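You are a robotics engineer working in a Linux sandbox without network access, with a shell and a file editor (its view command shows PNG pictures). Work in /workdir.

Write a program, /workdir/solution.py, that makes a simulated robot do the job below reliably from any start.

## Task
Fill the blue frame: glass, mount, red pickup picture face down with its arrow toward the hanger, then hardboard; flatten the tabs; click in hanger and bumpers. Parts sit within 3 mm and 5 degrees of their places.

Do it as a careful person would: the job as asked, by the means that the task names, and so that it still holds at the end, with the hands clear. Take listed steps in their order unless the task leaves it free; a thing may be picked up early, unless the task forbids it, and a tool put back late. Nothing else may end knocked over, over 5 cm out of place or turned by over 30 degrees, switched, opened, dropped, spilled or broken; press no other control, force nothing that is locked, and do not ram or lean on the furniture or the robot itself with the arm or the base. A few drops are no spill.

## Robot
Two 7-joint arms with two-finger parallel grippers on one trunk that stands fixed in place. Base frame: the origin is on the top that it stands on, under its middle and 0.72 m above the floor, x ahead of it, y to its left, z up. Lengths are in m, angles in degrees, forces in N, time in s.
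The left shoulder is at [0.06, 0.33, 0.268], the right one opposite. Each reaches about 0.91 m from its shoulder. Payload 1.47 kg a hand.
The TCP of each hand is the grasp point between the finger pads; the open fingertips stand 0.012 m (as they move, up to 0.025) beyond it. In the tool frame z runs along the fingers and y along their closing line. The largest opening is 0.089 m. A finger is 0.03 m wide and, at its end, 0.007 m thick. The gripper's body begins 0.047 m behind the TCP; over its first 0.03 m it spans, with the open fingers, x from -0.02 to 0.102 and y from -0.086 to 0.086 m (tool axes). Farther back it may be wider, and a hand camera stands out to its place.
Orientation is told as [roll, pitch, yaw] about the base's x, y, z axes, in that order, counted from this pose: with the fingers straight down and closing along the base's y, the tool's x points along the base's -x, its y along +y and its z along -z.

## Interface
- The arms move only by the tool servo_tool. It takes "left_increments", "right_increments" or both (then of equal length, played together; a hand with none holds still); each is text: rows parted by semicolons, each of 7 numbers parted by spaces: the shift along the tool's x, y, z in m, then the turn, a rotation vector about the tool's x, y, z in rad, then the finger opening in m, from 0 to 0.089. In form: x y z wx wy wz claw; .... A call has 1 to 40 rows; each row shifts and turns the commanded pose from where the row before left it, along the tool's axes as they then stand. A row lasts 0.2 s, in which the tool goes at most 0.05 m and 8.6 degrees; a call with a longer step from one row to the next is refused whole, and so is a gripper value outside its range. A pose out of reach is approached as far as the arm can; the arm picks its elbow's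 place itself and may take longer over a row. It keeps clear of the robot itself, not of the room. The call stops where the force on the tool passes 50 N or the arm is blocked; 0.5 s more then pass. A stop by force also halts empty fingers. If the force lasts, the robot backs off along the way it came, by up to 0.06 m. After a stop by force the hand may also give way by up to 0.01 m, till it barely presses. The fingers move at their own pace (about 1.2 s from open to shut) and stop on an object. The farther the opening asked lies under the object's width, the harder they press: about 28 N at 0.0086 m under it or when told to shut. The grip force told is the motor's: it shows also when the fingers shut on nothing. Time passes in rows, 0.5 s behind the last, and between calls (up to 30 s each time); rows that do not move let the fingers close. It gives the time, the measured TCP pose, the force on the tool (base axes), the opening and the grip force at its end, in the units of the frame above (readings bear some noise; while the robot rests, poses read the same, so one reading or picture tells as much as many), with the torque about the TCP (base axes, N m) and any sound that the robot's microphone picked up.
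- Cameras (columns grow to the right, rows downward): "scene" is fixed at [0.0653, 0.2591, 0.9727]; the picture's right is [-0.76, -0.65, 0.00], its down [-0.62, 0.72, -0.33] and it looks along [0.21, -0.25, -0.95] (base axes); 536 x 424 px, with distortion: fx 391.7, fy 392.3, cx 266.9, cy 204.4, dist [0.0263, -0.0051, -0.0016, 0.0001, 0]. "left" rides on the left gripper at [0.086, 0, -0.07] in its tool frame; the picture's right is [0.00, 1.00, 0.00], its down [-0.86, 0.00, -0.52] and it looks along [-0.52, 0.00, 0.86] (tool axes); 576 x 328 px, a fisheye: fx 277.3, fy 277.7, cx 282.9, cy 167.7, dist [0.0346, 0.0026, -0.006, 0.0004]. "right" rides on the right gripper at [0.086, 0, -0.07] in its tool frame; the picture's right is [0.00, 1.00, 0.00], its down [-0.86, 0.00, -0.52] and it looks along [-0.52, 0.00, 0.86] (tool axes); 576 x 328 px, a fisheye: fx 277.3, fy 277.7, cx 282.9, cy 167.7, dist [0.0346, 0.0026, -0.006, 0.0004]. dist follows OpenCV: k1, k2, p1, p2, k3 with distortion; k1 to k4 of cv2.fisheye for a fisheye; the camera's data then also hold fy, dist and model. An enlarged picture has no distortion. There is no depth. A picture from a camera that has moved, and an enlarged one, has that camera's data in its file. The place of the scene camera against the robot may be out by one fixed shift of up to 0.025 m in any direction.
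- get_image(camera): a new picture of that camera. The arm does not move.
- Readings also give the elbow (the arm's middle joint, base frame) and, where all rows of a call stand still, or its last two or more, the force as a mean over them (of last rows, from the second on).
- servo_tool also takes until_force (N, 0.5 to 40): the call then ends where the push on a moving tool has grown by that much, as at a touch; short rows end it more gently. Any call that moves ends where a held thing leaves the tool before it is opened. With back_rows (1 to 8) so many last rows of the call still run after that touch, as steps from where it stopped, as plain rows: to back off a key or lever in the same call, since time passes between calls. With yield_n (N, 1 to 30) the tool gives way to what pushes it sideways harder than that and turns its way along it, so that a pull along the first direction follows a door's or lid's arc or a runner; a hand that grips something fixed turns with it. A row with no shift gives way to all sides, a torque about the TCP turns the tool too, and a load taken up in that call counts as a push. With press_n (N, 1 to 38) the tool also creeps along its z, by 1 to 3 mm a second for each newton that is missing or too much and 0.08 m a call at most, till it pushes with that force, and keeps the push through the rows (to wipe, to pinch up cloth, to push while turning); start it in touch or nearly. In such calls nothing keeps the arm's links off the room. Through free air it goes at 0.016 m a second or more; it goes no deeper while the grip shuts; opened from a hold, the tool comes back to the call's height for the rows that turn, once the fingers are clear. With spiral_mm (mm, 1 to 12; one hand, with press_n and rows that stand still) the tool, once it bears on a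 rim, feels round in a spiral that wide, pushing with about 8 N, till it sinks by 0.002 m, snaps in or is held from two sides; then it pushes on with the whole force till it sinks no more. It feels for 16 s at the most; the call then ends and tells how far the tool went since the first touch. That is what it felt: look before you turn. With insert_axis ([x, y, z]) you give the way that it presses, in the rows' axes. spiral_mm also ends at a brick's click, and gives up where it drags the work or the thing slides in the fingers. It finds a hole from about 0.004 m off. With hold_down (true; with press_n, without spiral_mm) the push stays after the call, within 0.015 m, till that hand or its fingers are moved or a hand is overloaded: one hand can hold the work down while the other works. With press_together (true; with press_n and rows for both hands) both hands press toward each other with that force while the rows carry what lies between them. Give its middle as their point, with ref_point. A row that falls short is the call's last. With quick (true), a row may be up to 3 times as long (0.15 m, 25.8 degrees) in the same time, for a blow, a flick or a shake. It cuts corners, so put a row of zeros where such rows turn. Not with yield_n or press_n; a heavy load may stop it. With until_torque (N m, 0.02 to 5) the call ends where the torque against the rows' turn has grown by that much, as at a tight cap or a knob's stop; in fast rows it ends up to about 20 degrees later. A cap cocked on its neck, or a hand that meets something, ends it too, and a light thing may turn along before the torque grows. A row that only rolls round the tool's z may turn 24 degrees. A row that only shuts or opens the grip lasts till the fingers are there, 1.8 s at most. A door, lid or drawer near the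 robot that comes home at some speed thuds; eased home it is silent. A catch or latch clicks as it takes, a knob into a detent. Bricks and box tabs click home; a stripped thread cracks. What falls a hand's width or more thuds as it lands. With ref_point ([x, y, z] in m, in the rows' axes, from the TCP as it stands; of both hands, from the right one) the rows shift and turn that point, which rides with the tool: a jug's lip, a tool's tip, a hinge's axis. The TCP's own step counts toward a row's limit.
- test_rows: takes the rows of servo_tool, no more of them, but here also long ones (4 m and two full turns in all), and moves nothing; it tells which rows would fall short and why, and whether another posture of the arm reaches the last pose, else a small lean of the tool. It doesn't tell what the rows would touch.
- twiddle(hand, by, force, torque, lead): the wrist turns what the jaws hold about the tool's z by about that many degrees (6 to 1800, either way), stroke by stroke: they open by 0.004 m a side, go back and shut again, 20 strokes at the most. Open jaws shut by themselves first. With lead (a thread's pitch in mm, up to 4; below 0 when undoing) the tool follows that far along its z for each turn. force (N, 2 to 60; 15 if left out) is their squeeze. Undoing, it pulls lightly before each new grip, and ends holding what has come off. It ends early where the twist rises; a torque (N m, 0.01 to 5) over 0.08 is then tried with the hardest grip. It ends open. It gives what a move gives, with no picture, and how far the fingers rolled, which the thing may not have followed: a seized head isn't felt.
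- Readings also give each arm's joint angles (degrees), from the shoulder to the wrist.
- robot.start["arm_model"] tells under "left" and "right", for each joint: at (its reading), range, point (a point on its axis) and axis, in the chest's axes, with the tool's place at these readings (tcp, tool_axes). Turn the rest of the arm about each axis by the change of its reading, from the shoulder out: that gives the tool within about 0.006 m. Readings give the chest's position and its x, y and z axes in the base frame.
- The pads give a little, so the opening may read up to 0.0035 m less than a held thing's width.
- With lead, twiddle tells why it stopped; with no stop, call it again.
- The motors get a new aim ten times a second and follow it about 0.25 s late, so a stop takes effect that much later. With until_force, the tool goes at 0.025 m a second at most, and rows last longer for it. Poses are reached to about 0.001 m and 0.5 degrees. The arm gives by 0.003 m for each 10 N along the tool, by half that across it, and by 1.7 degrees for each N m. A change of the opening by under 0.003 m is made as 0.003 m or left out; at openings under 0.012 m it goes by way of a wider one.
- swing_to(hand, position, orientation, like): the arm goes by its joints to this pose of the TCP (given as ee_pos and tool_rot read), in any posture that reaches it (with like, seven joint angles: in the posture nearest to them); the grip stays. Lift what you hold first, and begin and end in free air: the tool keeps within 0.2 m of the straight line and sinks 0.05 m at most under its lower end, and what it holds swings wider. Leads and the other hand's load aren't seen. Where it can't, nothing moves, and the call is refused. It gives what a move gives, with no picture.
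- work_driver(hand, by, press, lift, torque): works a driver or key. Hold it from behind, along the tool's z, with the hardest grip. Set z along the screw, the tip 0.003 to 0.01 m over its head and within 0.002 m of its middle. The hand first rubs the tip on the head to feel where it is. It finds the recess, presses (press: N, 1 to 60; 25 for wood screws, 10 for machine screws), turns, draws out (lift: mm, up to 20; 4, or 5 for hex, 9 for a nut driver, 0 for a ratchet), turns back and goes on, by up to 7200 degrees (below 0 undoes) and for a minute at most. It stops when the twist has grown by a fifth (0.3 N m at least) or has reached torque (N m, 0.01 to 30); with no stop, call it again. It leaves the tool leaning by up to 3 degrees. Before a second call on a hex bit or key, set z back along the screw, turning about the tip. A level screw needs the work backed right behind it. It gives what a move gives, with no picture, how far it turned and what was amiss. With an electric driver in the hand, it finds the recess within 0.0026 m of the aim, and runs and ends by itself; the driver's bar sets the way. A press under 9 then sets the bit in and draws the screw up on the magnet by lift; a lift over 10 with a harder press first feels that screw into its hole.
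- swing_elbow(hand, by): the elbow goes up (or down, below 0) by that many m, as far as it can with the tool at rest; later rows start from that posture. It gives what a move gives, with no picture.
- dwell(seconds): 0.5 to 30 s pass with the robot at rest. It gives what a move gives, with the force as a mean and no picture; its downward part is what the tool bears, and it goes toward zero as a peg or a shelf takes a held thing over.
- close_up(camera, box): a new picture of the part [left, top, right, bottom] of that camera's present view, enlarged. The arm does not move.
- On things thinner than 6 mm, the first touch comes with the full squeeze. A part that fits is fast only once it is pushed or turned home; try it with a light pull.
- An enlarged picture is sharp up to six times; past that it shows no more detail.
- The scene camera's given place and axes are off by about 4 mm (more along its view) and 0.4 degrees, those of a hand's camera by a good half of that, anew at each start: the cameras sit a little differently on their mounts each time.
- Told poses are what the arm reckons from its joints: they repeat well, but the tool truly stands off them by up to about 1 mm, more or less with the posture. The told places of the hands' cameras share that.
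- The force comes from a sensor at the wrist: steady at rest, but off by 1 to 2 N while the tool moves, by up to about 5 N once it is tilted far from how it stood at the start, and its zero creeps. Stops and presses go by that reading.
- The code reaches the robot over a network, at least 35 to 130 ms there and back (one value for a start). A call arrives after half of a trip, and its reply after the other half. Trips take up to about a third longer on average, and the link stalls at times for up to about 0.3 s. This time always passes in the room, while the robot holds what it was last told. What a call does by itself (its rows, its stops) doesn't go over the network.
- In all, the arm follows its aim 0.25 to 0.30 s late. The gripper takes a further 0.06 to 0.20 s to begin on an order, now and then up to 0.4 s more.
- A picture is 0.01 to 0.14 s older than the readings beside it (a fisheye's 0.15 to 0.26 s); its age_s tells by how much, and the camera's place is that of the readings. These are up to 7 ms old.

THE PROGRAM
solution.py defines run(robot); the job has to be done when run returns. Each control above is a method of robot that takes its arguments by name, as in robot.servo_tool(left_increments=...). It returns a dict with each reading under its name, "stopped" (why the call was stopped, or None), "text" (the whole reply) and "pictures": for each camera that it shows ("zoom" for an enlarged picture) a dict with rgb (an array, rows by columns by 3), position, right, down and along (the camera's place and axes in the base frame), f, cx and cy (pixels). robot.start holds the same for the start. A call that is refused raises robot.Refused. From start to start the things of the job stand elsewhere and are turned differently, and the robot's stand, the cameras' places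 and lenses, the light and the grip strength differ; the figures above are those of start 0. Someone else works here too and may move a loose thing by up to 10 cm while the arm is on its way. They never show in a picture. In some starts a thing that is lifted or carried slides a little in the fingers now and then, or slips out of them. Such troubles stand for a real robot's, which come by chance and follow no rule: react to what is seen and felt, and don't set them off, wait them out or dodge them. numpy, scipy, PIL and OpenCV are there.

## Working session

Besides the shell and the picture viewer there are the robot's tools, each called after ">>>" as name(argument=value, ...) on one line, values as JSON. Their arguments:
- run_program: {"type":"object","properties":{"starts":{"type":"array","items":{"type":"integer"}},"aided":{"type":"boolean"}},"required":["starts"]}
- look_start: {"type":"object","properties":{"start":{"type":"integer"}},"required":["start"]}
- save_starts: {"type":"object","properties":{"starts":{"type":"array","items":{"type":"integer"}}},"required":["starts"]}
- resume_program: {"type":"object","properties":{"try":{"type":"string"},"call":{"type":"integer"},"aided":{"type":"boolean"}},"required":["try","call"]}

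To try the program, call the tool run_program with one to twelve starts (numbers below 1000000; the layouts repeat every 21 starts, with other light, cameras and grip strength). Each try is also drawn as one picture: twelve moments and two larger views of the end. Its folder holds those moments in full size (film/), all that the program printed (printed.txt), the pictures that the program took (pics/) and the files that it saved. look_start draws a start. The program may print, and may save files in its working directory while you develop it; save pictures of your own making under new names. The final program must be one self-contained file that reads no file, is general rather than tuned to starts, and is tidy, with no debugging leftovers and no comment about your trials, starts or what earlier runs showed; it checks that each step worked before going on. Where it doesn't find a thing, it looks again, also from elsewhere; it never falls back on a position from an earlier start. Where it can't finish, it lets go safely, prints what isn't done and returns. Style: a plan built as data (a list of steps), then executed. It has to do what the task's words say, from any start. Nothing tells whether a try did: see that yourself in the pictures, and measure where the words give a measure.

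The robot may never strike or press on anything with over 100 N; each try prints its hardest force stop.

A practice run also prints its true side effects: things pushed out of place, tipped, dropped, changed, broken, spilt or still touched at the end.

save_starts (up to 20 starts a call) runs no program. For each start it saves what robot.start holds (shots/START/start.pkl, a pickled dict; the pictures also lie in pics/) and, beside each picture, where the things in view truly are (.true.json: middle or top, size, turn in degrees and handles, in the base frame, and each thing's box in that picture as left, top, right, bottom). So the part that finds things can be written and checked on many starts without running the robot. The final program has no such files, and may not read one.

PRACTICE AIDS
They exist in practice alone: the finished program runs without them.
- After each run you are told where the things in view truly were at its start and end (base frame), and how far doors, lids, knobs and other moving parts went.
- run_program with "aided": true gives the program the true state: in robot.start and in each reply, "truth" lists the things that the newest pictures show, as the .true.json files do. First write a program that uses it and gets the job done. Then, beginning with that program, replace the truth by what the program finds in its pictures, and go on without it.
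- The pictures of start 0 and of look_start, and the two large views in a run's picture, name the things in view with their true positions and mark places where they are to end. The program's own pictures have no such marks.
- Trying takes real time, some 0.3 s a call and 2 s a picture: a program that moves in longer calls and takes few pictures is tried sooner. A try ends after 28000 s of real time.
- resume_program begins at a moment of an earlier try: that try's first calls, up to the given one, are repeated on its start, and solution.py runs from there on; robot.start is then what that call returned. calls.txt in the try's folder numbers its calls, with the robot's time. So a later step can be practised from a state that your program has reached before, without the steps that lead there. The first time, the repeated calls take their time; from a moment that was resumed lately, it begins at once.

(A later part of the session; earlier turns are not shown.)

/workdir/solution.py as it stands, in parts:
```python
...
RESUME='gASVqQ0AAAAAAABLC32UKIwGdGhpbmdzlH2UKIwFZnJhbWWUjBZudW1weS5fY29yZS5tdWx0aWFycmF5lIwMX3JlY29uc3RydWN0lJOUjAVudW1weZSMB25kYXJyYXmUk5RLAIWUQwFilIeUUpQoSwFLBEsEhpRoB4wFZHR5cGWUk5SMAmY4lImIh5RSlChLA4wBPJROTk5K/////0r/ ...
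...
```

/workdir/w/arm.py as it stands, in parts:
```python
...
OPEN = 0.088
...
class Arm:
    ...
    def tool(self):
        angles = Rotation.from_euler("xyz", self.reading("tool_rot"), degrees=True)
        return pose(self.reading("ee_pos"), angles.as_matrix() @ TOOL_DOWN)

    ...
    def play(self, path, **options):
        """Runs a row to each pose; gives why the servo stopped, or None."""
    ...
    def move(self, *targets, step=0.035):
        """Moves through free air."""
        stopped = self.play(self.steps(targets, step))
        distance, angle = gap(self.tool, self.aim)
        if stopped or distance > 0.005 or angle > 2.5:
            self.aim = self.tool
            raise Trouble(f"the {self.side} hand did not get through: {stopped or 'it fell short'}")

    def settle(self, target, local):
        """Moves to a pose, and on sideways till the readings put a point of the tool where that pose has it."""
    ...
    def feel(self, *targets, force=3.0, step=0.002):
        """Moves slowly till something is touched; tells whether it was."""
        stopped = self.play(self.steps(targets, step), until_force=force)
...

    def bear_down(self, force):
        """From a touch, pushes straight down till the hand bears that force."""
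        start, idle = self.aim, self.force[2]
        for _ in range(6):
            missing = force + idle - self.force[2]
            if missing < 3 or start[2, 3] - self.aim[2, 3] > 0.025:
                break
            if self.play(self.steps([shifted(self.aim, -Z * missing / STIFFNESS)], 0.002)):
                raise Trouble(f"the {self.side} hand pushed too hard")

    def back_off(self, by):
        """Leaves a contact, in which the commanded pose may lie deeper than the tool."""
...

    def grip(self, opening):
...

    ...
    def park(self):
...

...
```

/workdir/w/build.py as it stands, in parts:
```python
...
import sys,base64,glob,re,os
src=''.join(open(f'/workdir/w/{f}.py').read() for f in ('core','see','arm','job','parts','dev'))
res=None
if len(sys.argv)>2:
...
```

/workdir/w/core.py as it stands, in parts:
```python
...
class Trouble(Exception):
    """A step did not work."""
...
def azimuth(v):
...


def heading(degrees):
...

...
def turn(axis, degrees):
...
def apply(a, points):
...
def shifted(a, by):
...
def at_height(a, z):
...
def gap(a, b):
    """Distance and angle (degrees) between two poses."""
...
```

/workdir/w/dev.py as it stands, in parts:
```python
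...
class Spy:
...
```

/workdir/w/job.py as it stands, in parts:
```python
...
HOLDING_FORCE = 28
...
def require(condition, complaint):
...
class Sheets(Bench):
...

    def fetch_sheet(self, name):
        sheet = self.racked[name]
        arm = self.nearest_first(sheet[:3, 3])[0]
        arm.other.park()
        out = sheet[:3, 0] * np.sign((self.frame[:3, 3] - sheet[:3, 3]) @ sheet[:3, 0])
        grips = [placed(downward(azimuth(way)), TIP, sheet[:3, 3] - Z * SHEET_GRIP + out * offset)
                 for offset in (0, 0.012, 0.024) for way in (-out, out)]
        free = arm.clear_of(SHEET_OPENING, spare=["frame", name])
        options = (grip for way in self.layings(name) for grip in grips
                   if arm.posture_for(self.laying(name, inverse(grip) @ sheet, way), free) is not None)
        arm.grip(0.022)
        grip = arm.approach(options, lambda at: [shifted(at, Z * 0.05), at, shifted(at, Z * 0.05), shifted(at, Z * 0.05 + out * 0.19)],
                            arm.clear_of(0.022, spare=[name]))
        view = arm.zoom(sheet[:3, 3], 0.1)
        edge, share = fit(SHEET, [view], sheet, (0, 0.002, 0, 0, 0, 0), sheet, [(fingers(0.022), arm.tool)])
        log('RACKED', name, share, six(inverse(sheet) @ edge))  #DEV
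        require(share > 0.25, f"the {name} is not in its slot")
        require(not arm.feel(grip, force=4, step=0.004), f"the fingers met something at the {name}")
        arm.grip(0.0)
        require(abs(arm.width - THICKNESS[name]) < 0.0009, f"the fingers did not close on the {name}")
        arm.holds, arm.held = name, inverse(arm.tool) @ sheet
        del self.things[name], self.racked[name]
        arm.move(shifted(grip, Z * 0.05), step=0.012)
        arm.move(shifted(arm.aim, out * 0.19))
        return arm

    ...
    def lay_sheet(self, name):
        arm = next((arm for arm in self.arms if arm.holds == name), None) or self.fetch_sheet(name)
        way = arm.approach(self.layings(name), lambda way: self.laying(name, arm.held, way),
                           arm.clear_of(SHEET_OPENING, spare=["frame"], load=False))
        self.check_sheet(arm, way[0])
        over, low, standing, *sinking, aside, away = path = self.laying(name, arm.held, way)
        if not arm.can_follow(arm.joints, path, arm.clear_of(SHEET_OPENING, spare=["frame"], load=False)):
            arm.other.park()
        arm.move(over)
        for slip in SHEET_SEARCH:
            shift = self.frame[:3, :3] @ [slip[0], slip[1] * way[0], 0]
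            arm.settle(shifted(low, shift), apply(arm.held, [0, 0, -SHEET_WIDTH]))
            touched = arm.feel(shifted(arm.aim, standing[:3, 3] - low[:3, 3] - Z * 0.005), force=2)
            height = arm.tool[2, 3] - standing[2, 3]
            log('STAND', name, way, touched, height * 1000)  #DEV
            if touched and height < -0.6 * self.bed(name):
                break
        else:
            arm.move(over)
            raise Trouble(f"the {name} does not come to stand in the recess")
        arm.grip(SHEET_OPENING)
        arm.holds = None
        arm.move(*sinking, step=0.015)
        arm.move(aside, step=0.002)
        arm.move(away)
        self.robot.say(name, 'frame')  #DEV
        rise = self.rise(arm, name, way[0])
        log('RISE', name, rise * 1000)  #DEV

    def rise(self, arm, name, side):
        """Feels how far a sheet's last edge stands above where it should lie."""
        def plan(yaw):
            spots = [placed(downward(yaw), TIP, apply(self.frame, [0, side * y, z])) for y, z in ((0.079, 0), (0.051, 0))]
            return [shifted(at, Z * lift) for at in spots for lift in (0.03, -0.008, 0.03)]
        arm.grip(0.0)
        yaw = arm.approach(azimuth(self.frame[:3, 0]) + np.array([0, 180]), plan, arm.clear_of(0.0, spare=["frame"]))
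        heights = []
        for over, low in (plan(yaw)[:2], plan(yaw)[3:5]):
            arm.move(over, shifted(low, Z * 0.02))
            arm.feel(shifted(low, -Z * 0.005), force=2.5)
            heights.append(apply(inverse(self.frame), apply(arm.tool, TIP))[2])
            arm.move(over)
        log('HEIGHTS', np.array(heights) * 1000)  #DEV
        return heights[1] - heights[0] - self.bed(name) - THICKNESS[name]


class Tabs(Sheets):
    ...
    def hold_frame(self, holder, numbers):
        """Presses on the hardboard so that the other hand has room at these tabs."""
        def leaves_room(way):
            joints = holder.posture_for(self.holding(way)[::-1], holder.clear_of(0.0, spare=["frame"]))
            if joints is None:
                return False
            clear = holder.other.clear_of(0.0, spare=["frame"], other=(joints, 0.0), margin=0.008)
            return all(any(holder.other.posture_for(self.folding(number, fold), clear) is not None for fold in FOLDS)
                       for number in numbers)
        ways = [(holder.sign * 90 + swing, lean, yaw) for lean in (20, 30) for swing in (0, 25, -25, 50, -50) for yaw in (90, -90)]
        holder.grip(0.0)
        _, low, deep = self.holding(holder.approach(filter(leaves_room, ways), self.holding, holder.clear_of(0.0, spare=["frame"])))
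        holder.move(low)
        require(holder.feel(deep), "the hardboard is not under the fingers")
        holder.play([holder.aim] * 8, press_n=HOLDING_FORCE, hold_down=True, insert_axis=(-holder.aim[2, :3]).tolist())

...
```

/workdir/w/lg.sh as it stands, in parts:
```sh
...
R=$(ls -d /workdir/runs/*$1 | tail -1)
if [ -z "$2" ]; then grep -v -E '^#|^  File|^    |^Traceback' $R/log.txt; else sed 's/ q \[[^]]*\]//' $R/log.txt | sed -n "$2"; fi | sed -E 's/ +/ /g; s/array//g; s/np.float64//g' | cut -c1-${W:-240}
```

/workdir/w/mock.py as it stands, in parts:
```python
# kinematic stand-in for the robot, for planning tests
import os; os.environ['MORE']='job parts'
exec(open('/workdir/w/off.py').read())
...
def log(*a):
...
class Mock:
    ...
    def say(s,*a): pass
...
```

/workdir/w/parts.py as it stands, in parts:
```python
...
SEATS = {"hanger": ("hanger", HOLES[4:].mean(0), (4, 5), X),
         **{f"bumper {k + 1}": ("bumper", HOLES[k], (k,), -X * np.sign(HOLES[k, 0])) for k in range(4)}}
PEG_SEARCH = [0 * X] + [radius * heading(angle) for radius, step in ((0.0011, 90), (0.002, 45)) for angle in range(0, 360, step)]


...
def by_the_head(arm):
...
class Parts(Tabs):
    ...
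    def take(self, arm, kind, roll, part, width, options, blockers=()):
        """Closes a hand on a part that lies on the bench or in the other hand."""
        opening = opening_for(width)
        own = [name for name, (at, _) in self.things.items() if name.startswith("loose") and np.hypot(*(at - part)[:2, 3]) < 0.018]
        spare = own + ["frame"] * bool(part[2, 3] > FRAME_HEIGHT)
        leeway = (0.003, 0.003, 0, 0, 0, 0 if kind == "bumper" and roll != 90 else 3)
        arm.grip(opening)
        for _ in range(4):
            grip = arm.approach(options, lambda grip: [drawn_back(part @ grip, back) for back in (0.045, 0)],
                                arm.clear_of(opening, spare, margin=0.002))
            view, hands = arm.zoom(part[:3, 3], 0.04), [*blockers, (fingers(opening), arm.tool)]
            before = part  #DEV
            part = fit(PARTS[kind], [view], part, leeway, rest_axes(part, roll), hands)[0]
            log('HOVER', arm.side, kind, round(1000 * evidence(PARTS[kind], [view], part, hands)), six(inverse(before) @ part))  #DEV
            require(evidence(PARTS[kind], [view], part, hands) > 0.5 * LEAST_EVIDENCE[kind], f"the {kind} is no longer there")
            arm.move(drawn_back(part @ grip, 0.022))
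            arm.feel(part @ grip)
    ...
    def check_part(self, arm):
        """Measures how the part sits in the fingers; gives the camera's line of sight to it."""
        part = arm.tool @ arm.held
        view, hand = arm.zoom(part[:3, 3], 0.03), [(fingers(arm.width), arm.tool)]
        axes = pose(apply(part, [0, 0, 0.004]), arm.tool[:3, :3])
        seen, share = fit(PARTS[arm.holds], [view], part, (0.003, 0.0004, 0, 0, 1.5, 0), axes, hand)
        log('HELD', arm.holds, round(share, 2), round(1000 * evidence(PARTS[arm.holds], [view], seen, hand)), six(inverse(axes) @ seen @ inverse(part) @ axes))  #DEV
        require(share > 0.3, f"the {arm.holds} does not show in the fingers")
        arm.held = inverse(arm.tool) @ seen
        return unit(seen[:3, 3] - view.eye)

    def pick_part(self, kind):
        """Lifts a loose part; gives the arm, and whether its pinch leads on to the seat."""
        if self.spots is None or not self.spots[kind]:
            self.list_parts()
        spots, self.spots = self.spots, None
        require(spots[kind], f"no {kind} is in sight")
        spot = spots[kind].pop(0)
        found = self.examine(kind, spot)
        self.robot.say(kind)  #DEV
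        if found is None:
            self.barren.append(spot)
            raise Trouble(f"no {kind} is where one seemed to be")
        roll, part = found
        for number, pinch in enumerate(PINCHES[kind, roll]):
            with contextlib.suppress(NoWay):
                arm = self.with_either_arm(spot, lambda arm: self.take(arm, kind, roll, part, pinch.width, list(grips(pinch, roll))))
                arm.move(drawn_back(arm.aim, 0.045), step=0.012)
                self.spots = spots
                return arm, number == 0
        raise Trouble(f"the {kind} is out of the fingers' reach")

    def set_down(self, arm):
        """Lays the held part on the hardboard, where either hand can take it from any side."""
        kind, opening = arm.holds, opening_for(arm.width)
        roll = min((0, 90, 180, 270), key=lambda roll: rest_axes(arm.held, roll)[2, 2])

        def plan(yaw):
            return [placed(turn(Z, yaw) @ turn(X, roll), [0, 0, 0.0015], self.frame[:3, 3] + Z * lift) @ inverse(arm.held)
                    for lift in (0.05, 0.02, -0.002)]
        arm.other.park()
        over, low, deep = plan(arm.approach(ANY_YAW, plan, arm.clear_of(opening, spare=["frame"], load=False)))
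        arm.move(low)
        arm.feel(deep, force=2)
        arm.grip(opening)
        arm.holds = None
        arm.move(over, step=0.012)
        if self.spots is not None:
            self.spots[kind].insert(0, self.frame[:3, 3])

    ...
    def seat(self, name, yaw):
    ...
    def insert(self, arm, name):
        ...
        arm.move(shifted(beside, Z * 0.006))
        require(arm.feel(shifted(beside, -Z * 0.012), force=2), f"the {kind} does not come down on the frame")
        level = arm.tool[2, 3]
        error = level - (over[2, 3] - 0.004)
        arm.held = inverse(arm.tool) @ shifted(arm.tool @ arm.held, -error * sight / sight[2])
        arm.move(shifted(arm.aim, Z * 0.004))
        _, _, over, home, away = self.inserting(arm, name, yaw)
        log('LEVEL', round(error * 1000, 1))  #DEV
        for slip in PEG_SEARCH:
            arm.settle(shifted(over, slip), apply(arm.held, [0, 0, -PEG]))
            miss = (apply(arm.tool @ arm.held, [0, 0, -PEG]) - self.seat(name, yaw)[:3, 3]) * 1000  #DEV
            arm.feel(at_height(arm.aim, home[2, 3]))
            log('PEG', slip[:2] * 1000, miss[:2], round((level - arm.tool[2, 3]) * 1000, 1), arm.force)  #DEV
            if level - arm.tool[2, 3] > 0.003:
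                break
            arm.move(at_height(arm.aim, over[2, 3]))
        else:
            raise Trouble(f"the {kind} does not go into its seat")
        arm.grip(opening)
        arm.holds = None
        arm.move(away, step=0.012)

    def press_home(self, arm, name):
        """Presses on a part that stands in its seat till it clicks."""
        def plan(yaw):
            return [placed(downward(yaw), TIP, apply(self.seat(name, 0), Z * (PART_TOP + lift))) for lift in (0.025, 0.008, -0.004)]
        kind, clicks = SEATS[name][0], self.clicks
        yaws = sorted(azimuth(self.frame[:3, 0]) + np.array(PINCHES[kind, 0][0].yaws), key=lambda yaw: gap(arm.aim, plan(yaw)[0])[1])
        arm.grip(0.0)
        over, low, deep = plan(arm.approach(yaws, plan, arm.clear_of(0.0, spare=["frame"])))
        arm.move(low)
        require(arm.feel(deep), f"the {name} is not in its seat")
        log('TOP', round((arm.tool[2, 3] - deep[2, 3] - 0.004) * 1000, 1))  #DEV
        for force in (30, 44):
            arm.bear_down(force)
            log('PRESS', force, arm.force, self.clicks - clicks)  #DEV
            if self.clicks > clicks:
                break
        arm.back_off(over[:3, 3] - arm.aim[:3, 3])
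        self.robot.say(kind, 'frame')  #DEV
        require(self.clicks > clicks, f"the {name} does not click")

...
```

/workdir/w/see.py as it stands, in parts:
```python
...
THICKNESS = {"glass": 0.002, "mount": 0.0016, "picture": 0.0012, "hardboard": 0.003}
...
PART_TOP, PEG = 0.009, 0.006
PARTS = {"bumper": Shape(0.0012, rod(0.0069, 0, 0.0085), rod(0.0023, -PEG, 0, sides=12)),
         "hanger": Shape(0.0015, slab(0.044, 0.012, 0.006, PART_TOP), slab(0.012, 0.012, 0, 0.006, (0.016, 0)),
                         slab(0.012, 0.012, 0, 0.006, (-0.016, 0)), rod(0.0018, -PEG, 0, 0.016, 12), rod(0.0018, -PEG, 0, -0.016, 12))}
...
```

```bash
cd /workdir; python - <<'E'
s=open('w/arm.py').read()
s=s.replace('''    def bear_down(self, force):''','''    def press(self, force, **options):
        """From a touch, keeps pushing straight down with a force while the tool sinks."""
        self.play([self.aim] * 7, press_n=force, insert_axis=(-self.aim[2, :3]).tolist(), **options)

    def bear_down(self, force):''')
open('w/arm.py','w').write(s)
s=open('w/job.py').read()
s=s.replace("holder.play([holder.aim] * 8, press_n=HOLDING_FORCE, hold_down=True, insert_axis=(-holder.aim[2, :3]).tolist())","holder.press(HOLDING_FORCE, hold_down=True)")
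s=s.replace('''        log('RISE', name, rise * 1000)  #DEV
''','''        log('RISE', name, round(rise * 1000, 1))  #DEV
        require(abs(rise) < 0.0018, f"the {name} does not lie flat in the recess")
''').replace("        log('HEIGHTS', np.array(heights) * 1000)  #DEV\n","").replace("        self.robot.say(name, 'frame')  #DEV\n","")
s=s.replace('''    def fetch_sheet(self, name):
''','''    def fetch_sheet(self, name):
        require(name in self.racked, f"the {name} has been lost")
''')
open('w/job.py','w').write(s)
s=open('w/parts.py').read()
s=s.replace("(0.003, 0.0004, 0, 0, 1.5, 0), axes","(0.003, 0, 0, 0, 1.5, 0), axes")
s=s.replace('''PEG_SEARCH = [0 * X] + [radius * heading(angle) for radius, step in ((0.0011, 90), (0.002, 45)) for angle in range(0, 360, step)]
''','''# Offsets at which the pegs are tried, along and across the camera's line of sight.
PEG_SEARCH = np.array([(0, 0, 0), (-1.7, 0, 0), (1.7, 0, 0), (0, 1.5, 0), (0, -1.5, 0), (-3.4, 0, 0), (3.4, 0, 0)]) / 1000
''')
i=s.index("        for slip in PEG_SEARCH:"); j=s.index("        arm.grip(opening)\n        arm.holds = None\n        arm.move(away")
s=s[:i]+'''        for slip in PEG_SEARCH:
            arm.settle(shifted(over, turn(Z, azimuth(sight)) @ slip), apply(arm.held, [0, 0, -PEG]))
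            miss = (apply(arm.tool @ arm.held, [0, 0, -PEG]) - self.seat(name, yaw)[:3, 3]) @ turn(Z, azimuth(sight)) * 1000  #DEV
            arm.feel(at_height(arm.aim, home[2, 3]))
            first = level - arm.tool[2, 3]  #DEV
            if level - arm.tool[2, 3] < 0.004:
                arm.press(10)
            entered = level - arm.tool[2, 3] > 0.0035
            log('PEG', miss[:2], round(first * 1000, 1), round((level - arm.tool[2, 3]) * 1000, 1), 'sight', round(math.degrees(math.acos(-sight[2]))))  #DEV
            if entered:
                break
            arm.back_off(Z * 0.009)
        else:
            raise Trouble(f"the {kind} does not go into its seat")
'''+s[j:]
s=s.replace('''        arm.holds = None
        arm.move(away, step=0.012)
''','''        arm.holds = None
        arm.back_off(away[:3, 3] - home[:3, 3])
''')
s=s.replace("        self.robot.say(kind, 'frame')  #DEV\n","").replace("        self.robot.say(kind)  #DEV\n","")
open('w/parts.py','w').write(s)
E
cat > w/final.py <<'E'


class Job(Parts):
    """Works through a plan, and gets over troubles where it can."""

    def recover(self):
        """Notes what the hands still hold, and draws them back from where they are."""
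        for arm in self.arms:
            if arm.holds and arm.width < 0.0006:
                log('LOST', arm.holds)  #DEV
                arm.holds, self.spots = None, None
            if gap(arm.aim, arm.rest)[0] > 0.01:
                with contextlib.suppress(Trouble):
                    arm.back_off(-0.04 * arm.aim[:3, 2])
        for arm in self.arms:
            if arm.holds in PARTS and not by_the_head(arm):
                self.set_down(arm)

    def clear_hands(self):
        for arm in self.arms:
            arm.park()
            arm.grip(OPEN)

    def attempt(self, step, *things):
        """Carries out one step; gives what was wrong in the end, or None."""
        complaint = None
        for _ in range(ATTEMPTS):
            try:
                if complaint:
                    self.recover()
                step(self, *things)
                return None
            except (Trouble, self.robot.Refused) as trouble:
                complaint = str(trouble)
                log('TROUBLE', complaint, 'call', self.robot.n, [f.name for f in traceback.extract_tb(trouble.__traceback__)][1:])  #DEV
        return complaint


ATTEMPTS = 4
PLAN = [("find the frame", Job.find_frame),
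        ("measure the right camera", Job.calibrate, "right"),
        ("measure the left camera", Job.calibrate, "left"),
        ("find the sheets", Job.find_sheets),
        ("find the hanger and the bumpers", Job.list_parts),
        *((f"lay in the {name}", Job.lay_sheet, name) for name in THICKNESS),
        ("flatten the tabs", Job.flatten_tabs),
        *((f"click in the {name}", Job.click_in, name) for name in SEATS),
        ("take the hands away", Job.clear_hands)]
E
cat > w/main_dev.py <<'E'


def dump(job):
    d={k:v for k,v in job.__dict__.items() if k not in('robot','readings','left','right','arms','lenses','bases','views')}
    d['_arms']=[{k:getattr(a,k) for k in('correction','holds','held','opening')} for a in job.arms]
    return d
def run(robot):
    robot=Spy(robot); job=Job(robot); first=0
    if RESUME:
        import base64
        first,d=pickle.loads(base64.b64decode(RESUME))
        for a,s in zip(job.arms,d.pop('_arms')): a.__dict__.update(s)
        job.__dict__.update(d)
    for k,(name,*step) in enumerate(PLAN):
        if k<first: continue
        log('STEP',k,name,'call',robot.n,'t',robot.last['t']); robot.tag=name
        pickle.dump((k,dump(job)),open('state%02d.pkl'%k,'wb'))
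        try: bad=job.attempt(*step)
        except Exception as e:
            log(traceback.format_exc()); bad=repr(e)
        if bad: print('FAILED',name,bad); break
    log('END calls',robot.n)
E
sed -i "s/'job','parts','dev')/'job','parts','final','dev')/" w/build.py; sed -i "s/'job parts'/'job parts final'/" w/mock.py; python w/build.py
```

```text
(no output)
```

>>> run_program(starts=[0,1,3,8,11,16,17], aided=true)

```text
start 0: the program ran to its end; ended at 717 s after 446 calls; force stops 1, the hardest at 53 N; side effects: fp frame is still touched; fp hanger is still touched; picture: runs/030_start0/film.png
truly, at the start (base frame, m): blue frame middle [0.3, 0.075, 0.011], turned 179.0 degrees; glass pane middle [0.332, 0.285, 0.069], turned 90.0 degrees; window mount middle [0.294, 0.285, 0.069], turned 90.0 degrees; red pickup picture middle [0.256, 0.285, 0.069], turned 90.0 degrees; small hardboard back middle [0.218, 0.285, 0.069], turned 90.0 degrees; wall bumper middle [0.144, -0.129, 0.008], turned -71.0 degrees; wall bumper middle [0.31, -0.356, 0.008], turned 170.0 degrees; wall bumper middle [0.133, -0.286, 0.008], turned 4.0 degrees; wall bumper middle [0.369, -0.196, 0.008], turned 125.0 degrees; brass hanger middle [0.391, -0.16, 0.006], turned -6.0 degrees; near left steel tab middle [0.352, 0.142, 0.026], turned to 100.0 degrees (shut 0.0, open 100.0); near right steel tab middle [0.252, 0.144, 0.026], turned to 100.0 degrees (shut 0.0, open 100.0); far right steel tab middle [0.248, 0.009, 0.026], turned to 100.0 degrees (shut 0.0, open 100.0); right steel tab middle [0.207, 0.077, 0.026], turned to 100.0 degrees (shut 0.0, open 100.0)
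truly, at the end (base frame, m): blue frame middle [0.24, 0.103, 0.171], turned 50.0 degrees; red pickup picture middle [0.238, 0.103, 0.174], turned 50.0 degrees; small hardboard back middle [0.237, 0.103, 0.175], turned 50.0 degrees; wall bumper middle [0.144, -0.129, 0.008], turned -71.0 degrees; wall bumper middle [0.31, -0.356, 0.008], turned 170.0 degrees; wall bumper middle [0.133, -0.286, 0.008], turned 4.0 degrees; wall bumper middle [0.369, -0.196, 0.008], turned 125.0 degrees; brass hanger middle [0.289, 0.049, 0.2], turned 50.0 degrees; near right steel tab middle [0.308, 0.098, 0.21], turned to -0.0 degrees (shut 0.0, open 100.0); right steel tab middle [0.288, 0.163, 0.207], turned to -0.0 degrees (shut 0.0, open 100.0); left steel tab middle [0.186, 0.042, 0.149], turned to -0.0 degrees (shut 0.0, open 100.0); far right steel tab middle [0.227, 0.179, 0.181], turned to -0.0 degrees (shut 0.0, open 100.0); far left steel tab middle [0.167, 0.107, 0.147], turned to -0.0 degrees (shut 0.0, open 100.0); scrap tray middle [0.29, -0.5, 0.013], turned 90.0 degrees; rag middle [0.005, -0.14, 0.002], its own corners [[0.096, -0.243, 0.001], [0.115, -0.214, 0.003], [-0.101, -0.205, 0.004], [-0.112, -0.21, 0.001]], 50% lying open
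truly, parts that move: near left steel tab turns from 0 (shut) to 100 (open) degrees: 100 at the start, -0 to 100 on the way, -0 at the end; near right steel tab turns from 0 (shut) to 100 (open) degrees: 100 at the start, -0 to 100 on the way, -0 at the end; far right steel tab turns from 0 (shut) to 100 (open) degrees: 100 at the start, -0 to 100 on the way, -0 at the end; right steel tab turns from 0 (shut) to 100 (open) degrees: 100 at the start, -0 to 100 on the way, -0 at the end; far left steel tab turns from 0 (shut) to 100 (open) degrees: 100 at the start, -0 to 100 on the way, -0 at the end; left steel tab turns from 0 (shut) to 100 (open) degrees: 100 at the start, -0 to 100 on the way, -0 at the end
FAILED click in the hanger the frame is not to be seen

start 1: the program ran to its end; ended at 817 s after 525 calls; force stops 0; side effects: none; picture: runs/030_start1/film.png
truly, at the start (base frame, m): blue frame middle [0.291, 0.015, 0.011], turned 90.0 degrees; glass pane middle [0.332, 0.285, 0.069], turned 90.0 degrees; window mount middle [0.294, 0.285, 0.069], turned 90.0 degrees; red pickup picture middle [0.256, 0.285, 0.069], turned 90.0 degrees; small hardboard back middle [0.218, 0.285, 0.069], turned 90.0 degrees; wall bumper middle [0.413, -0.022, 0.008], turned -126.0 degrees; wall bumper middle [0.175, -0.276, 0.008], turned 2.0 degrees; wall bumper middle [0.328, -0.33, 0.008], turned -95.0 degrees; wall bumper middle [0.382, -0.18, 0.008], turned -19.0 degrees; brass hanger middle [0.117, 0.066, 0.006], turned 112.0 degrees; right steel tab middle [0.291, 0.108, 0.026], turned to 100.0 degrees (shut 0.0, open 100.0); left steel tab middle [0.292, -0.078, 0.026], turned to 100.0 degrees (shut 0.0, open 100.0); far right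 steel tab middle [0.223, 0.064, 0.026], turned to 100.0 degrees (shut 0.0, open 100.0); far left steel tab middle [0.224, -0.036, 0.026], turned to 100.0 degrees (shut 0.0, open 100.0)
truly, at the end (base frame, m): blue frame middle [0.295, 0.017, 0.011], turned 90.0 degrees; glass pane middle [0.295, 0.017, 0.011], turned 91.0 degrees; window mount middle [0.295, 0.016, 0.013], turned 91.0 degrees; red pickup picture middle [0.295, 0.017, 0.014], turned 91.0 degrees; small hardboard back middle [0.295, 0.016, 0.016], turned 91.0 degrees; wall bumper middle [0.22, -0.085, 0.022], turned 54.0 degrees; wall bumper middle [0.372, -0.084, 0.022], turned -13.0 degrees; wall bumper middle [0.37, 0.118, 0.022], turned 58.0 degrees; wall bumper middle [0.218, 0.117, 0.022], turned 148.0 degrees; brass hanger middle [0.372, 0.017, 0.022], turned 90.0 degrees; scrap tray middle [0.29, -0.5, 0.013], turned 90.0 degrees; right steel tab middle [0.294, 0.101, 0.019], turned to -0.0 degrees (shut 0.0, open 100.0); near right steel tab middle [0.354, 0.067, 0.019], turned to -0.0 degrees (shut 0.0, open 100.0)
truly, parts that move: right steel tab turns from 0 (shut) to 100 (open) degrees: 100 at the start, -0 to 100 on the way, -0 at the end; left steel tab turns from 0 (shut) to 100 (open) degrees: 100 at the start, -0 to 100 on the way, -0 at the end; far right steel tab turns from 0 (shut) to 100 (open) degrees: 100 at the start, -0 to 100 on the way, -0 at the end; far left steel tab turns from 0 (shut) to 100 (open) degrees: 100 at the start, -0 to 100 on the way, -0 at the end; near right steel tab turns from 0 (shut) to 100 (open) degrees: 100 at the start, -0 to 100 on the way, -0 at the end; near left steel tab turns from 0 (shut) to 100 (open) degrees: 100 at the start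, -0 to 100 on the way, -0 at the end

start 3: the program ran to its end; ended at 606 s after 355 calls; force stops 0; side effects: none; picture: runs/030_start3/film.png
truly, at the start (base frame, m): blue frame middle [0.295, 0.01, 0.011], turned 90.0 degrees; glass pane middle [0.332, 0.285, 0.069], turned 90.0 degrees; window mount middle [0.294, 0.285, 0.069], turned 90.0 degrees; red pickup picture middle [0.256, 0.285, 0.069], turned 90.0 degrees; small hardboard back middle [0.218, 0.285, 0.069], turned 90.0 degrees; wall bumper middle [0.18, 0.037, 0.008], turned -172.0 degrees; wall bumper middle [0.424, -0.144, 0.008], turned -40.0 degrees; wall bumper middle [0.379, -0.148, 0.008], turned -78.0 degrees; wall bumper middle [0.292, -0.309, 0.008], turned -168.0 degrees; brass hanger middle [0.127, -0.254, 0.006], turned 106.0 degrees; left steel tab middle [0.295, -0.083, 0.026], turned to 100.0 degrees (shut 0.0, open 100.0); right steel tab middle [0.295, 0.103, 0.026], turned to 100.0 degrees (shut 0.0, open 100.0)
truly, at the end (base frame, m): blue frame middle [0.298, 0.01, 0.011], turned 90.0 degrees; glass pane middle [0.299, 0.011, 0.011], turned 90.0 degrees; window mount middle [0.297, 0.009, 0.013], turned 90.0 degrees; red pickup picture middle [0.298, 0.01, 0.014], turned 90.0 degrees; small hardboard back middle [0.298, 0.01, 0.016], turned 90.0 degrees; wall bumper middle [0.18, 0.037, 0.008], turned -172.0 degrees; wall bumper middle [0.424, -0.144, 0.008], turned -40.0 degrees; wall bumper middle [0.379, -0.148, 0.008], turned -78.0 degrees; wall bumper middle [0.292, -0.309, 0.008], turned -168.0 degrees; brass hanger middle [0.127, -0.254, 0.006], turned 106.0 degrees; rag middle [0.005, -0.14, 0.002], its own corners [[0.096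, -0.243, 0.001], [0.115, -0.214, 0.003], [-0.101, -0.205, 0.004], [-0.112, -0.21, 0.001]], 50% lying open; far left steel tab middle [0.239, -0.04, 0.019], turned to -0.0 degrees (shut 0.0, open 100.0); left steel tab middle [0.298, -0.074, 0.019], turned to -0.0 degrees (shut 0.0, open 100.0); right steel tab middle [0.298, 0.094, 0.019], turned to -0.0 degrees (shut 0.0, open 100.0); near right steel tab middle [0.357, 0.06, 0.019], turned to -0.0 degrees (shut 0.0, open 100.0); far right steel tab middle [0.239, 0.06, 0.019], turned to -0.0 degrees (shut 0.0, open 100.0)
truly, parts that move: left steel tab turns from 0 (shut) to 100 (open) degrees: 100 at the start, -0 to 100 on the way, -0 at the end; right steel tab turns from 0 (shut) to 100 (open) degrees: 100 at the start, -0 to 100 on the way, -0 at the end; far left steel tab turns from 0 (shut) to 100 (open) degrees: 100 at the start, -0 to 100 on the way, -0 at the end; far right steel tab turns from 0 (shut) to 100 (open) degrees: 100 at the start, -0 to 100 on the way, -0 at the end; near left steel tab turns from 0 (shut) to 100 (open) degrees: 100 at the start, -0 to 100 on the way, -0 at the end; near right steel tab turns from 0 (shut) to 100 (open) degrees: 100 at the start, -0 to 100 on the way, -0 at the end
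FAILED click in the hanger the right hand finds no free way

start 8: the program ran to its end; ended at 654 s after 404 calls; force stops 0; side effects: none; picture: runs/030_start8/film.png
truly, at the start (base frame, m): blue frame middle [0.257, 0.042, 0.011], turned 108.0 degrees; glass pane middle [0.332, 0.285, 0.069], turned 90.0 degrees; window mount middle [0.294, 0.285, 0.069], turned 90.0 degrees; red pickup picture middle [0.256, 0.285, 0.069], turned 90.0 degrees; small hardboard back middle [0.218, 0.285, 0.069], turned 90.0 degrees; wall bumper middle [0.356, -0.145, 0.008], turned -139.0 degrees; wall bumper middle [0.28, -0.369, 0.008], turned -67.0 degrees; wall bumper middle [0.396, -0.19, 0.008], turned 101.0 degrees; wall bumper middle [0.399, -0.232, 0.008], turned -173.0 degrees; brass hanger middle [0.169, -0.224, 0.006], turned -127.0 degrees; left steel tab middle [0.285, -0.047, 0.026], turned to 100.0 degrees (shut 0.0, open 100.0); right steel tab middle [0.229, 0.13, 0.026], turned to 100.0 degrees (shut 0.0, open 100.0); far left steel tab middle [0.208, -0.026, 0.026], turned to 100.0 degrees (shut 0.0, open 100.0); far right steel tab middle [0.177, 0.069, 0.026], turned to 100.0 degrees (shut 0.0, open 100.0)
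truly, at the end (base frame, m): blue frame middle [0.262, 0.044, 0.011], turned 108.0 degrees; glass pane middle [0.263, 0.045, 0.011], turned 108.0 degrees; window mount middle [0.262, 0.044, 0.013], turned 107.0 degrees; red pickup picture middle [0.263, 0.043, 0.014], turned 108.0 degrees; small hardboard back middle [0.261, 0.044, 0.016], turned 108.0 degrees; wall bumper middle [0.356, -0.145, 0.008], turned -139.0 degrees; wall bumper middle [0.28, -0.369, 0.008], turned -67.0 degrees; wall bumper middle [0.396, -0.19, 0.008], turned 101.0 degrees; wall bumper middle [0.399, -0.232, 0.008], turned -173.0 degrees; brass hanger middle [0.169, -0.224, 0.006], turned -127.0 degrees; far right steel tab middle [0.191, 0.074, 0.019], turned to -0.0 degrees (shut 0.0, open 100.0); far left steel tab middle [0.222, -0.022, 0.019], turned to -0.0 degrees (shut 0.0, open 100.0); right steel tab middle [0.236, 0.124, 0.019], turned to -0.0 degrees (shut 0.0, open 100.0); left steel tab middle [0.288, -0.036, 0.019], turned to -0.0 degrees (shut 0.0, open 100.0); near right steel tab middle [0.303, 0.11, 0.019], turned to -0.0 degrees (shut 0.0, open 100.0); near left steel tab middle [0.334, 0.015, 0.019], turned to -0.0 degrees (shut 0.0, open 100.0)
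truly, parts that move: left steel tab turns from 0 (shut) to 100 (open) degrees: 100 at the start, -0 to 100 on the way, -0 at the end; right steel tab turns from 0 (shut) to 100 (open) degrees: 100 at the start, -0 to 100 on the way, -0 at the end; far left steel tab turns from 0 (shut) to 100 (open) degrees: 100 at the start, -0 to 100 on the way, -0 at the end; far right steel tab turns from 0 (shut) to 100 (open) degrees: 100 at the start, -0 to 100 on the way, -0 at the end; near right steel tab turns from 0 (shut) to 100 (open) degrees: 100 at the start, -0 to 100 on the way, -0 at the end; near left steel tab turns from 0 (shut) to 100 (open) degrees: 100 at the start, -0 to 100 on the way, -0 at the end
FAILED flatten the tabs not all tabs lie flat

start 11: the program ran to its end; ended at 746 s after 494 calls; force stops 0; side effects: none; picture: runs/030_start11/film.png
truly, at the start (base frame, m): blue frame middle [0.333, -0.037, 0.011], turned -89.0 degrees; glass pane middle [0.332, 0.285, 0.069], turned 90.0 degrees; window mount middle [0.294, 0.285, 0.069], turned 90.0 degrees; red pickup picture middle [0.256, 0.285, 0.069], turned 90.0 degrees; small hardboard back middle [0.218, 0.285, 0.069], turned 90.0 degrees; wall bumper middle [0.42, -0.268, 0.008], turned 75.0 degrees; wall bumper middle [0.215, -0.082, 0.01], turned -76.0 degrees; wall bumper middle [0.35, -0.323, 0.008], turned 151.0 degrees; wall bumper middle [0.209, 0.09, 0.01], turned 50.0 degrees; brass hanger middle [0.255, -0.25, 0.016], turned 139.0 degrees; far right steel tab middle [0.402, -0.086, 0.025], turned to 100.0 degrees (shut 0.0, open 100.0); left steel tab middle [0.332, 0.056, 0.027], turned to 100.0 degrees (shut 0.0, open 100.0); near left steel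 tab middle [0.265, 0.012, 0.027], turned to 100.0 degrees (shut 0.0, open 100.0)
truly, at the end (base frame, m): blue frame middle [0.347, -0.038, 0.011], turned -89.0 degrees; glass pane middle [0.348, -0.038, 0.011], turned -89.0 degrees; window mount middle [0.346, -0.037, 0.013], turned -89.0 degrees; red pickup picture middle [0.346, -0.037, 0.014], turned -89.0 degrees; small hardboard back middle [0.346, -0.037, 0.016], turned -89.0 degrees; wall bumper middle [0.422, 0.064, 0.021], turned -136.0 degrees; wall bumper middle [0.27, 0.063, 0.023], turned 105.0 degrees; wall bumper middle [0.272, -0.139, 0.022], turned -60.0 degrees; wall bumper middle [0.424, -0.138, 0.02], turned -131.0 degrees; brass hanger middle [0.27, -0.038, 0.022], turned 91.0 degrees; scrap tray middle [0.29, -0.5, 0.013], turned 90.0 degrees; right steel tab middle [0.348, -0.122, 0.018], turned to -0.0 degrees (shut 0.0, open 100.0); far right steel tab middle [0.406, -0.087, 0.018], turned to -0.0 degrees (shut 0.0, open 100.0); near right steel tab middle [0.288, -0.088, 0.019], turned to -0.0 degrees (shut 0.0, open 100.0)
truly, parts that move: far right steel tab turns from 0 (shut) to 100 (open) degrees: 100 at the start, -0 to 100 on the way, -0 at the end; left steel tab turns from 0 (shut) to 100 (open) degrees: 100 at the start, -0 to 100 on the way, -0 at the end; near left steel tab turns from 0 (shut) to 100 (open) degrees: 100 at the start, -0 to 100 on the way, -0 at the end; near right steel tab turns from 0 (shut) to 100 (open) degrees: 100 at the start, -0 to 100 on the way, -0 at the end; right steel tab turns from 0 (shut) to 100 (open) degrees: 100 at the start, -0 to 100 on the way, -0 at the end; far left steel tab turns from 0 (shut) to 100 (open) degrees: 100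 at the start, -0 to 100 on the way, -0 at the end

start 16: the program ran to its end; ended at 847 s after 563 calls; force stops 0; side effects: none; picture: runs/030_start16/film.png
truly, at the start (base frame, m): blue frame middle [0.295, 0.01, 0.011], turned 90.0 degrees; glass pane middle [0.332, 0.285, 0.069], turned 90.0 degrees; window mount middle [0.294, 0.285, 0.069], turned 90.0 degrees; red pickup picture middle [0.256, 0.285, 0.069], turned 90.0 degrees; small hardboard back middle [0.218, 0.285, 0.069], turned 90.0 degrees; wall bumper middle [0.385, -0.16, 0.008], turned -167.0 degrees; wall bumper middle [0.222, -0.266, 0.008], turned 142.0 degrees; wall bumper middle [0.396, 0.181, 0.008], turned 170.0 degrees; wall bumper middle [0.214, -0.203, 0.008], turned 68.0 degrees; brass hanger middle [0.421, 0.003, 0.006], turned -104.0 degrees; left steel tab middle [0.295, -0.083, 0.026], turned to 100.0 degrees (shut 0.0, open 100.0); right steel tab middle [0.295, 0.103, 0.026], turned to 100.0 degrees (shut 0.0, open 100.0); far left steel tab middle [0.227, -0.04, 0.026], turned to 100.0 degrees (shut 0.0, open 100.0); far right steel tab middle [0.227, 0.06, 0.026], turned to 100.0 degrees (shut 0.0, open 100.0)
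truly, at the end (base frame, m): blue frame middle [0.299, 0.011, 0.011], turned 90.0 degrees; glass pane middle [0.3, 0.011, 0.011], turned 90.0 degrees; window mount middle [0.298, 0.011, 0.013], turned 90.0 degrees; red pickup picture middle [0.299, 0.011, 0.014], turned 90.0 degrees; small hardboard back middle [0.299, 0.011, 0.016], turned 90.0 degrees; wall bumper middle [0.224, -0.091, 0.022], turned -13.0 degrees; wall bumper middle [0.376, -0.09, 0.022], turned 82.0 degrees; wall bumper middle [0.223, 0.111, 0.022], turned -10.0 degrees; wall bumper middle [0.375, 0.112, 0.022], turned 68.0 degrees; brass hanger middle [0.376, 0.011, 0.022], turned 90.0 degrees; scrap tray middle [0.29, -0.5, 0.013], turned 90.0 degrees; right steel tab middle [0.299, 0.095, 0.019], turned to -0.0 degrees (shut 0.0, open 100.0)
truly, parts that move: left steel tab turns from 0 (shut) to 100 (open) degrees: 100 at the start, -0 to 100 on the way, -0 at the end; right steel tab turns from 0 (shut) to 100 (open) degrees: 100 at the start, -0 to 100 on the way, -0 at the end; far left steel tab turns from 0 (shut) to 100 (open) degrees: 100 at the start, -0 to 100 on the way, -0 at the end; far right steel tab turns from 0 (shut) to 100 (open) degrees: 100 at the start, -0 to 100 on the way, -0 at the end; near left steel tab turns from 0 (shut) to 100 (open) degrees: 100 at the start, -0 to 100 on the way, -0 at the end; near right steel tab turns from 0 (shut) to 100 (open) degrees: 100 at the start, -0 to 100 on the way, -0 at the end

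start 17: the program ran to its end; ended at 1199 s after 757 calls; force stops 1, the hardest at 50 N; side effects: none; picture: runs/030_start17/film.png
truly, at the start (base frame, m): blue frame middle [0.295, 0.01, 0.011], turned 90.0 degrees; glass pane middle [0.332, 0.285, 0.069], turned 90.0 degrees; window mount middle [0.294, 0.285, 0.069], turned 90.0 degrees; red pickup picture middle [0.256, 0.285, 0.069], turned 90.0 degrees; small hardboard back middle [0.218, 0.285, 0.069], turned 90.0 degrees; wall bumper middle [0.213, -0.376, 0.008], turned 101.0 degrees; wall bumper middle [0.189, -0.156, 0.008], turned 7.0 degrees; wall bumper middle [0.268, -0.354, 0.008], turned 39.0 degrees; wall bumper middle [0.081, 0.001, 0.008], turned 94.0 degrees; brass hanger middle [0.12, -0.044, 0.006], turned -173.0 degrees; right steel tab middle [0.295, 0.103, 0.026], turned to 100.0 degrees (shut 0.0, open 100.0); left steel tab middle [0.295, -0.083, 0.026], turned to 100.0 degrees (shut 0.0, open 100.0); far left steel tab middle [0.227, -0.04, 0.026], turned to 100.0 degrees (shut 0.0, open 100.0); far right steel tab middle [0.227, 0.06, 0.026], turned to 100.0 degrees (shut 0.0, open 100.0)
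truly, at the end (base frame, m): blue frame middle [0.299, 0.011, 0.011], turned 90.0 degrees; glass pane middle [0.299, 0.011, 0.011], turned 90.0 degrees; window mount middle [0.299, 0.011, 0.013], turned 90.0 degrees; red pickup picture middle [0.3, 0.011, 0.014], turned 90.0 degrees; small hardboard back middle [0.298, 0.011, 0.016], turned 90.0 degrees; wall bumper middle [0.223, 0.112, 0.022], turned 131.0 degrees; wall bumper middle [0.375, 0.111, 0.022], turned 172.0 degrees; wall bumper middle [0.318, -0.399, 0.007], turned -126.0 degrees; wall bumper middle [0.375, -0.091, 0.022], turned 94.0 degrees; brass hanger middle [0.376, 0.01, 0.022], turned -90.0 degrees; scrap tray middle [0.299, -0.507, 0.013], turned 88.0 degrees; left steel tab middle [0.299, -0.073, 0.019], turned to -0.0 degrees (shut 0.0, open 100.0); far left steel tab middle [0.24, -0.039, 0.019], turned to -0.0 degrees (shut 0.0, open 100.0); large picture frame middle [-0.005, -0.6, 0.008], turned -87.0 degrees; grey frame glass middle [-0.005, -0.6, 0.007], turned -87.0 degrees; spotted backing board middle [-0.005, -0.6, 0.005], turned -87.0 degrees
truly, parts that move: right steel tab turns from 0 (shut) to 100 (open) degrees: 100 at the start, -0 to 100 on the way, -0 at the end; left steel tab turns from 0 (shut) to 100 (open) degrees: 100 at the start, -0 to 100 on the way, -0 at the end; far left steel tab turns from 0 (shut) to 100 (open) degrees: 100 at the start, -0 to 100 on the way, -0 at the end; far right steel tab turns from 0 (shut) to 100 (open) degrees: 100 at the start, -0 to 100 on the way, -0 at the end; near right steel tab turns from 0 (shut) to 100 (open) degrees: 100 at the start, -0 to 100 on the way, -0 at the end; near left steel tab turns from 0 (shut) to 100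 (open) degrees: 100 at the start, -0 to 100 on the way, -0 at the end
FAILED click in the bumper 4 the bumper is out of the fingers' reach
```

```bash
cd /workdir; cat > w/sm.py <<'E'
# sm.py RUNPREFIX : troubles and statistics
import sys,glob,re,collections
for d in sorted(glob.glob(f'/workdir/runs/{sys.argv[1]}*'),key=lambda d:int(d.split('start')[1])):
    L=open(d+'/log.txt').read().split('\n'); step=''; out=[]; pegs=[]; stands=collections.Counter()
    for l in L:
        if l.startswith('STEP'): step=l.split()[1]
        if l.startswith(('TROUBLE','LOST','Traceback','NOTE')): out.append(f'  [{step}] '+l[:170])
        if l.startswith('PEG'): stands['p'+step]+=1
        if l.startswith('STAND'): stands['s'+step]+=1
        if l.startswith('#') and re.search(r"w [\d.]+ q \[[^]]*\] (\{[^}]*\})? *[a-zA-Z]{2}",l) and 'TOUCH' not in l: out.append(f'  [{step}] STOP '+l.split()[0]+' '+re.sub(r'.* q \[[^]]*\]','',l)[:130])
    print(d.split('/')[-1],'reached',step,{k:v for k,v in stands.items() if v>1}); print('\n'.join(dict.fromkeys(out))) if out else 0
E
python w/sm.py 030
```

```text
030_start0 reached 10 {}
  [10] STOP #360   stopped in row 6 (left hand): the force on the tool passed its limit at 53 N (the readings are from after the stop); the command
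  [10] TROUBLE the left hand pushed too hard call 360 ['click_in', 'press_home', 'bear_down']
  [10] TROUBLE the frame is not to be seen call 426 ['click_in', 'insert', 'see_frame']
  [10] TROUBLE the frame is not to be seen call 436 ['click_in', 'insert', 'see_frame']
  [10] TROUBLE the frame is not to be seen call 446 ['click_in', 'insert', 'see_frame']
030_start1 reached 15 {}
030_start3 reached 10 {'s5': 3}
  [6] TROUBLE the right hand finds no free way call 85 ['lay_sheet', 'fetch_sheet', 'park', 'approach']
  [7] TROUBLE the right hand finds no free way call 119 ['lay_sheet', 'fetch_sheet', 'park', 'approach']
  [10] TROUBLE no hanger is where one seemed to be call 304 ['click_in', 'fetch_part', 'pick_part']
  [10] TROUBLE no hanger is where one seemed to be call 332 ['click_in', 'fetch_part', 'pick_part']
  [10] TROUBLE the right hand finds no free way call 341 ['click_in', 'fetch_part', 'pick_part', 'list_parts', 'survey', 'look', 'approach']
  [10] TROUBLE the right hand finds no free way call 351 ['click_in', 'fetch_part', 'pick_part', 'list_parts', 'survey', 'look', 'approach']
030_start8 reached 9 {}
  [9] TROUBLE not all tabs lie flat call 305 ['flatten_tabs', 'require']
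  [9] TROUBLE not all tabs lie flat call 338 ['flatten_tabs', 'require']
  [9] TROUBLE not all tabs lie flat call 371 ['flatten_tabs', 'require']
  [9] TROUBLE not all tabs lie flat call 404 ['flatten_tabs', 'require']
030_start11 reached 15 {}
030_start16 reached 15 {}
  [7] TROUBLE the right hand finds no free way call 115 ['lay_sheet', 'fetch_sheet', 'park', 'approach']
  [8] TROUBLE the right hand finds no free way call 151 ['lay_sheet', 'fetch_sheet', 'park', 'approach']
030_start17 reached 14 {}
  [12] TROUBLE the fingers did not close on the bumper call 414 ['click_in', 'fetch_part', 'pick_part', 'with_either_arm', '<lambda>', 'take']
  [14] TROUBLE the bumper is out of the fingers' reach call 572 ['click_in', 'fetch_part', 'pick_part']
  [14] TROUBLE the bumper is out of the fingers' reach call 638 ['click_in', 'fetch_part', 'pick_part']
  [14] STOP #693  {'until_force': 3.0} stopped in row 6 (right hand): the force on the tool passed its limit at 50 N (the readings are from after t
  [14] TROUBLE the right hand was stopped: stopped in row 6 (right hand): the force on the tool passed its limit at 50 N (the readings are from after the stop); the commanded po
  [14] TROUBLE the bumper is out of the fingers' reach call 757 ['click_in', 'fetch_part', 'pick_part']
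```

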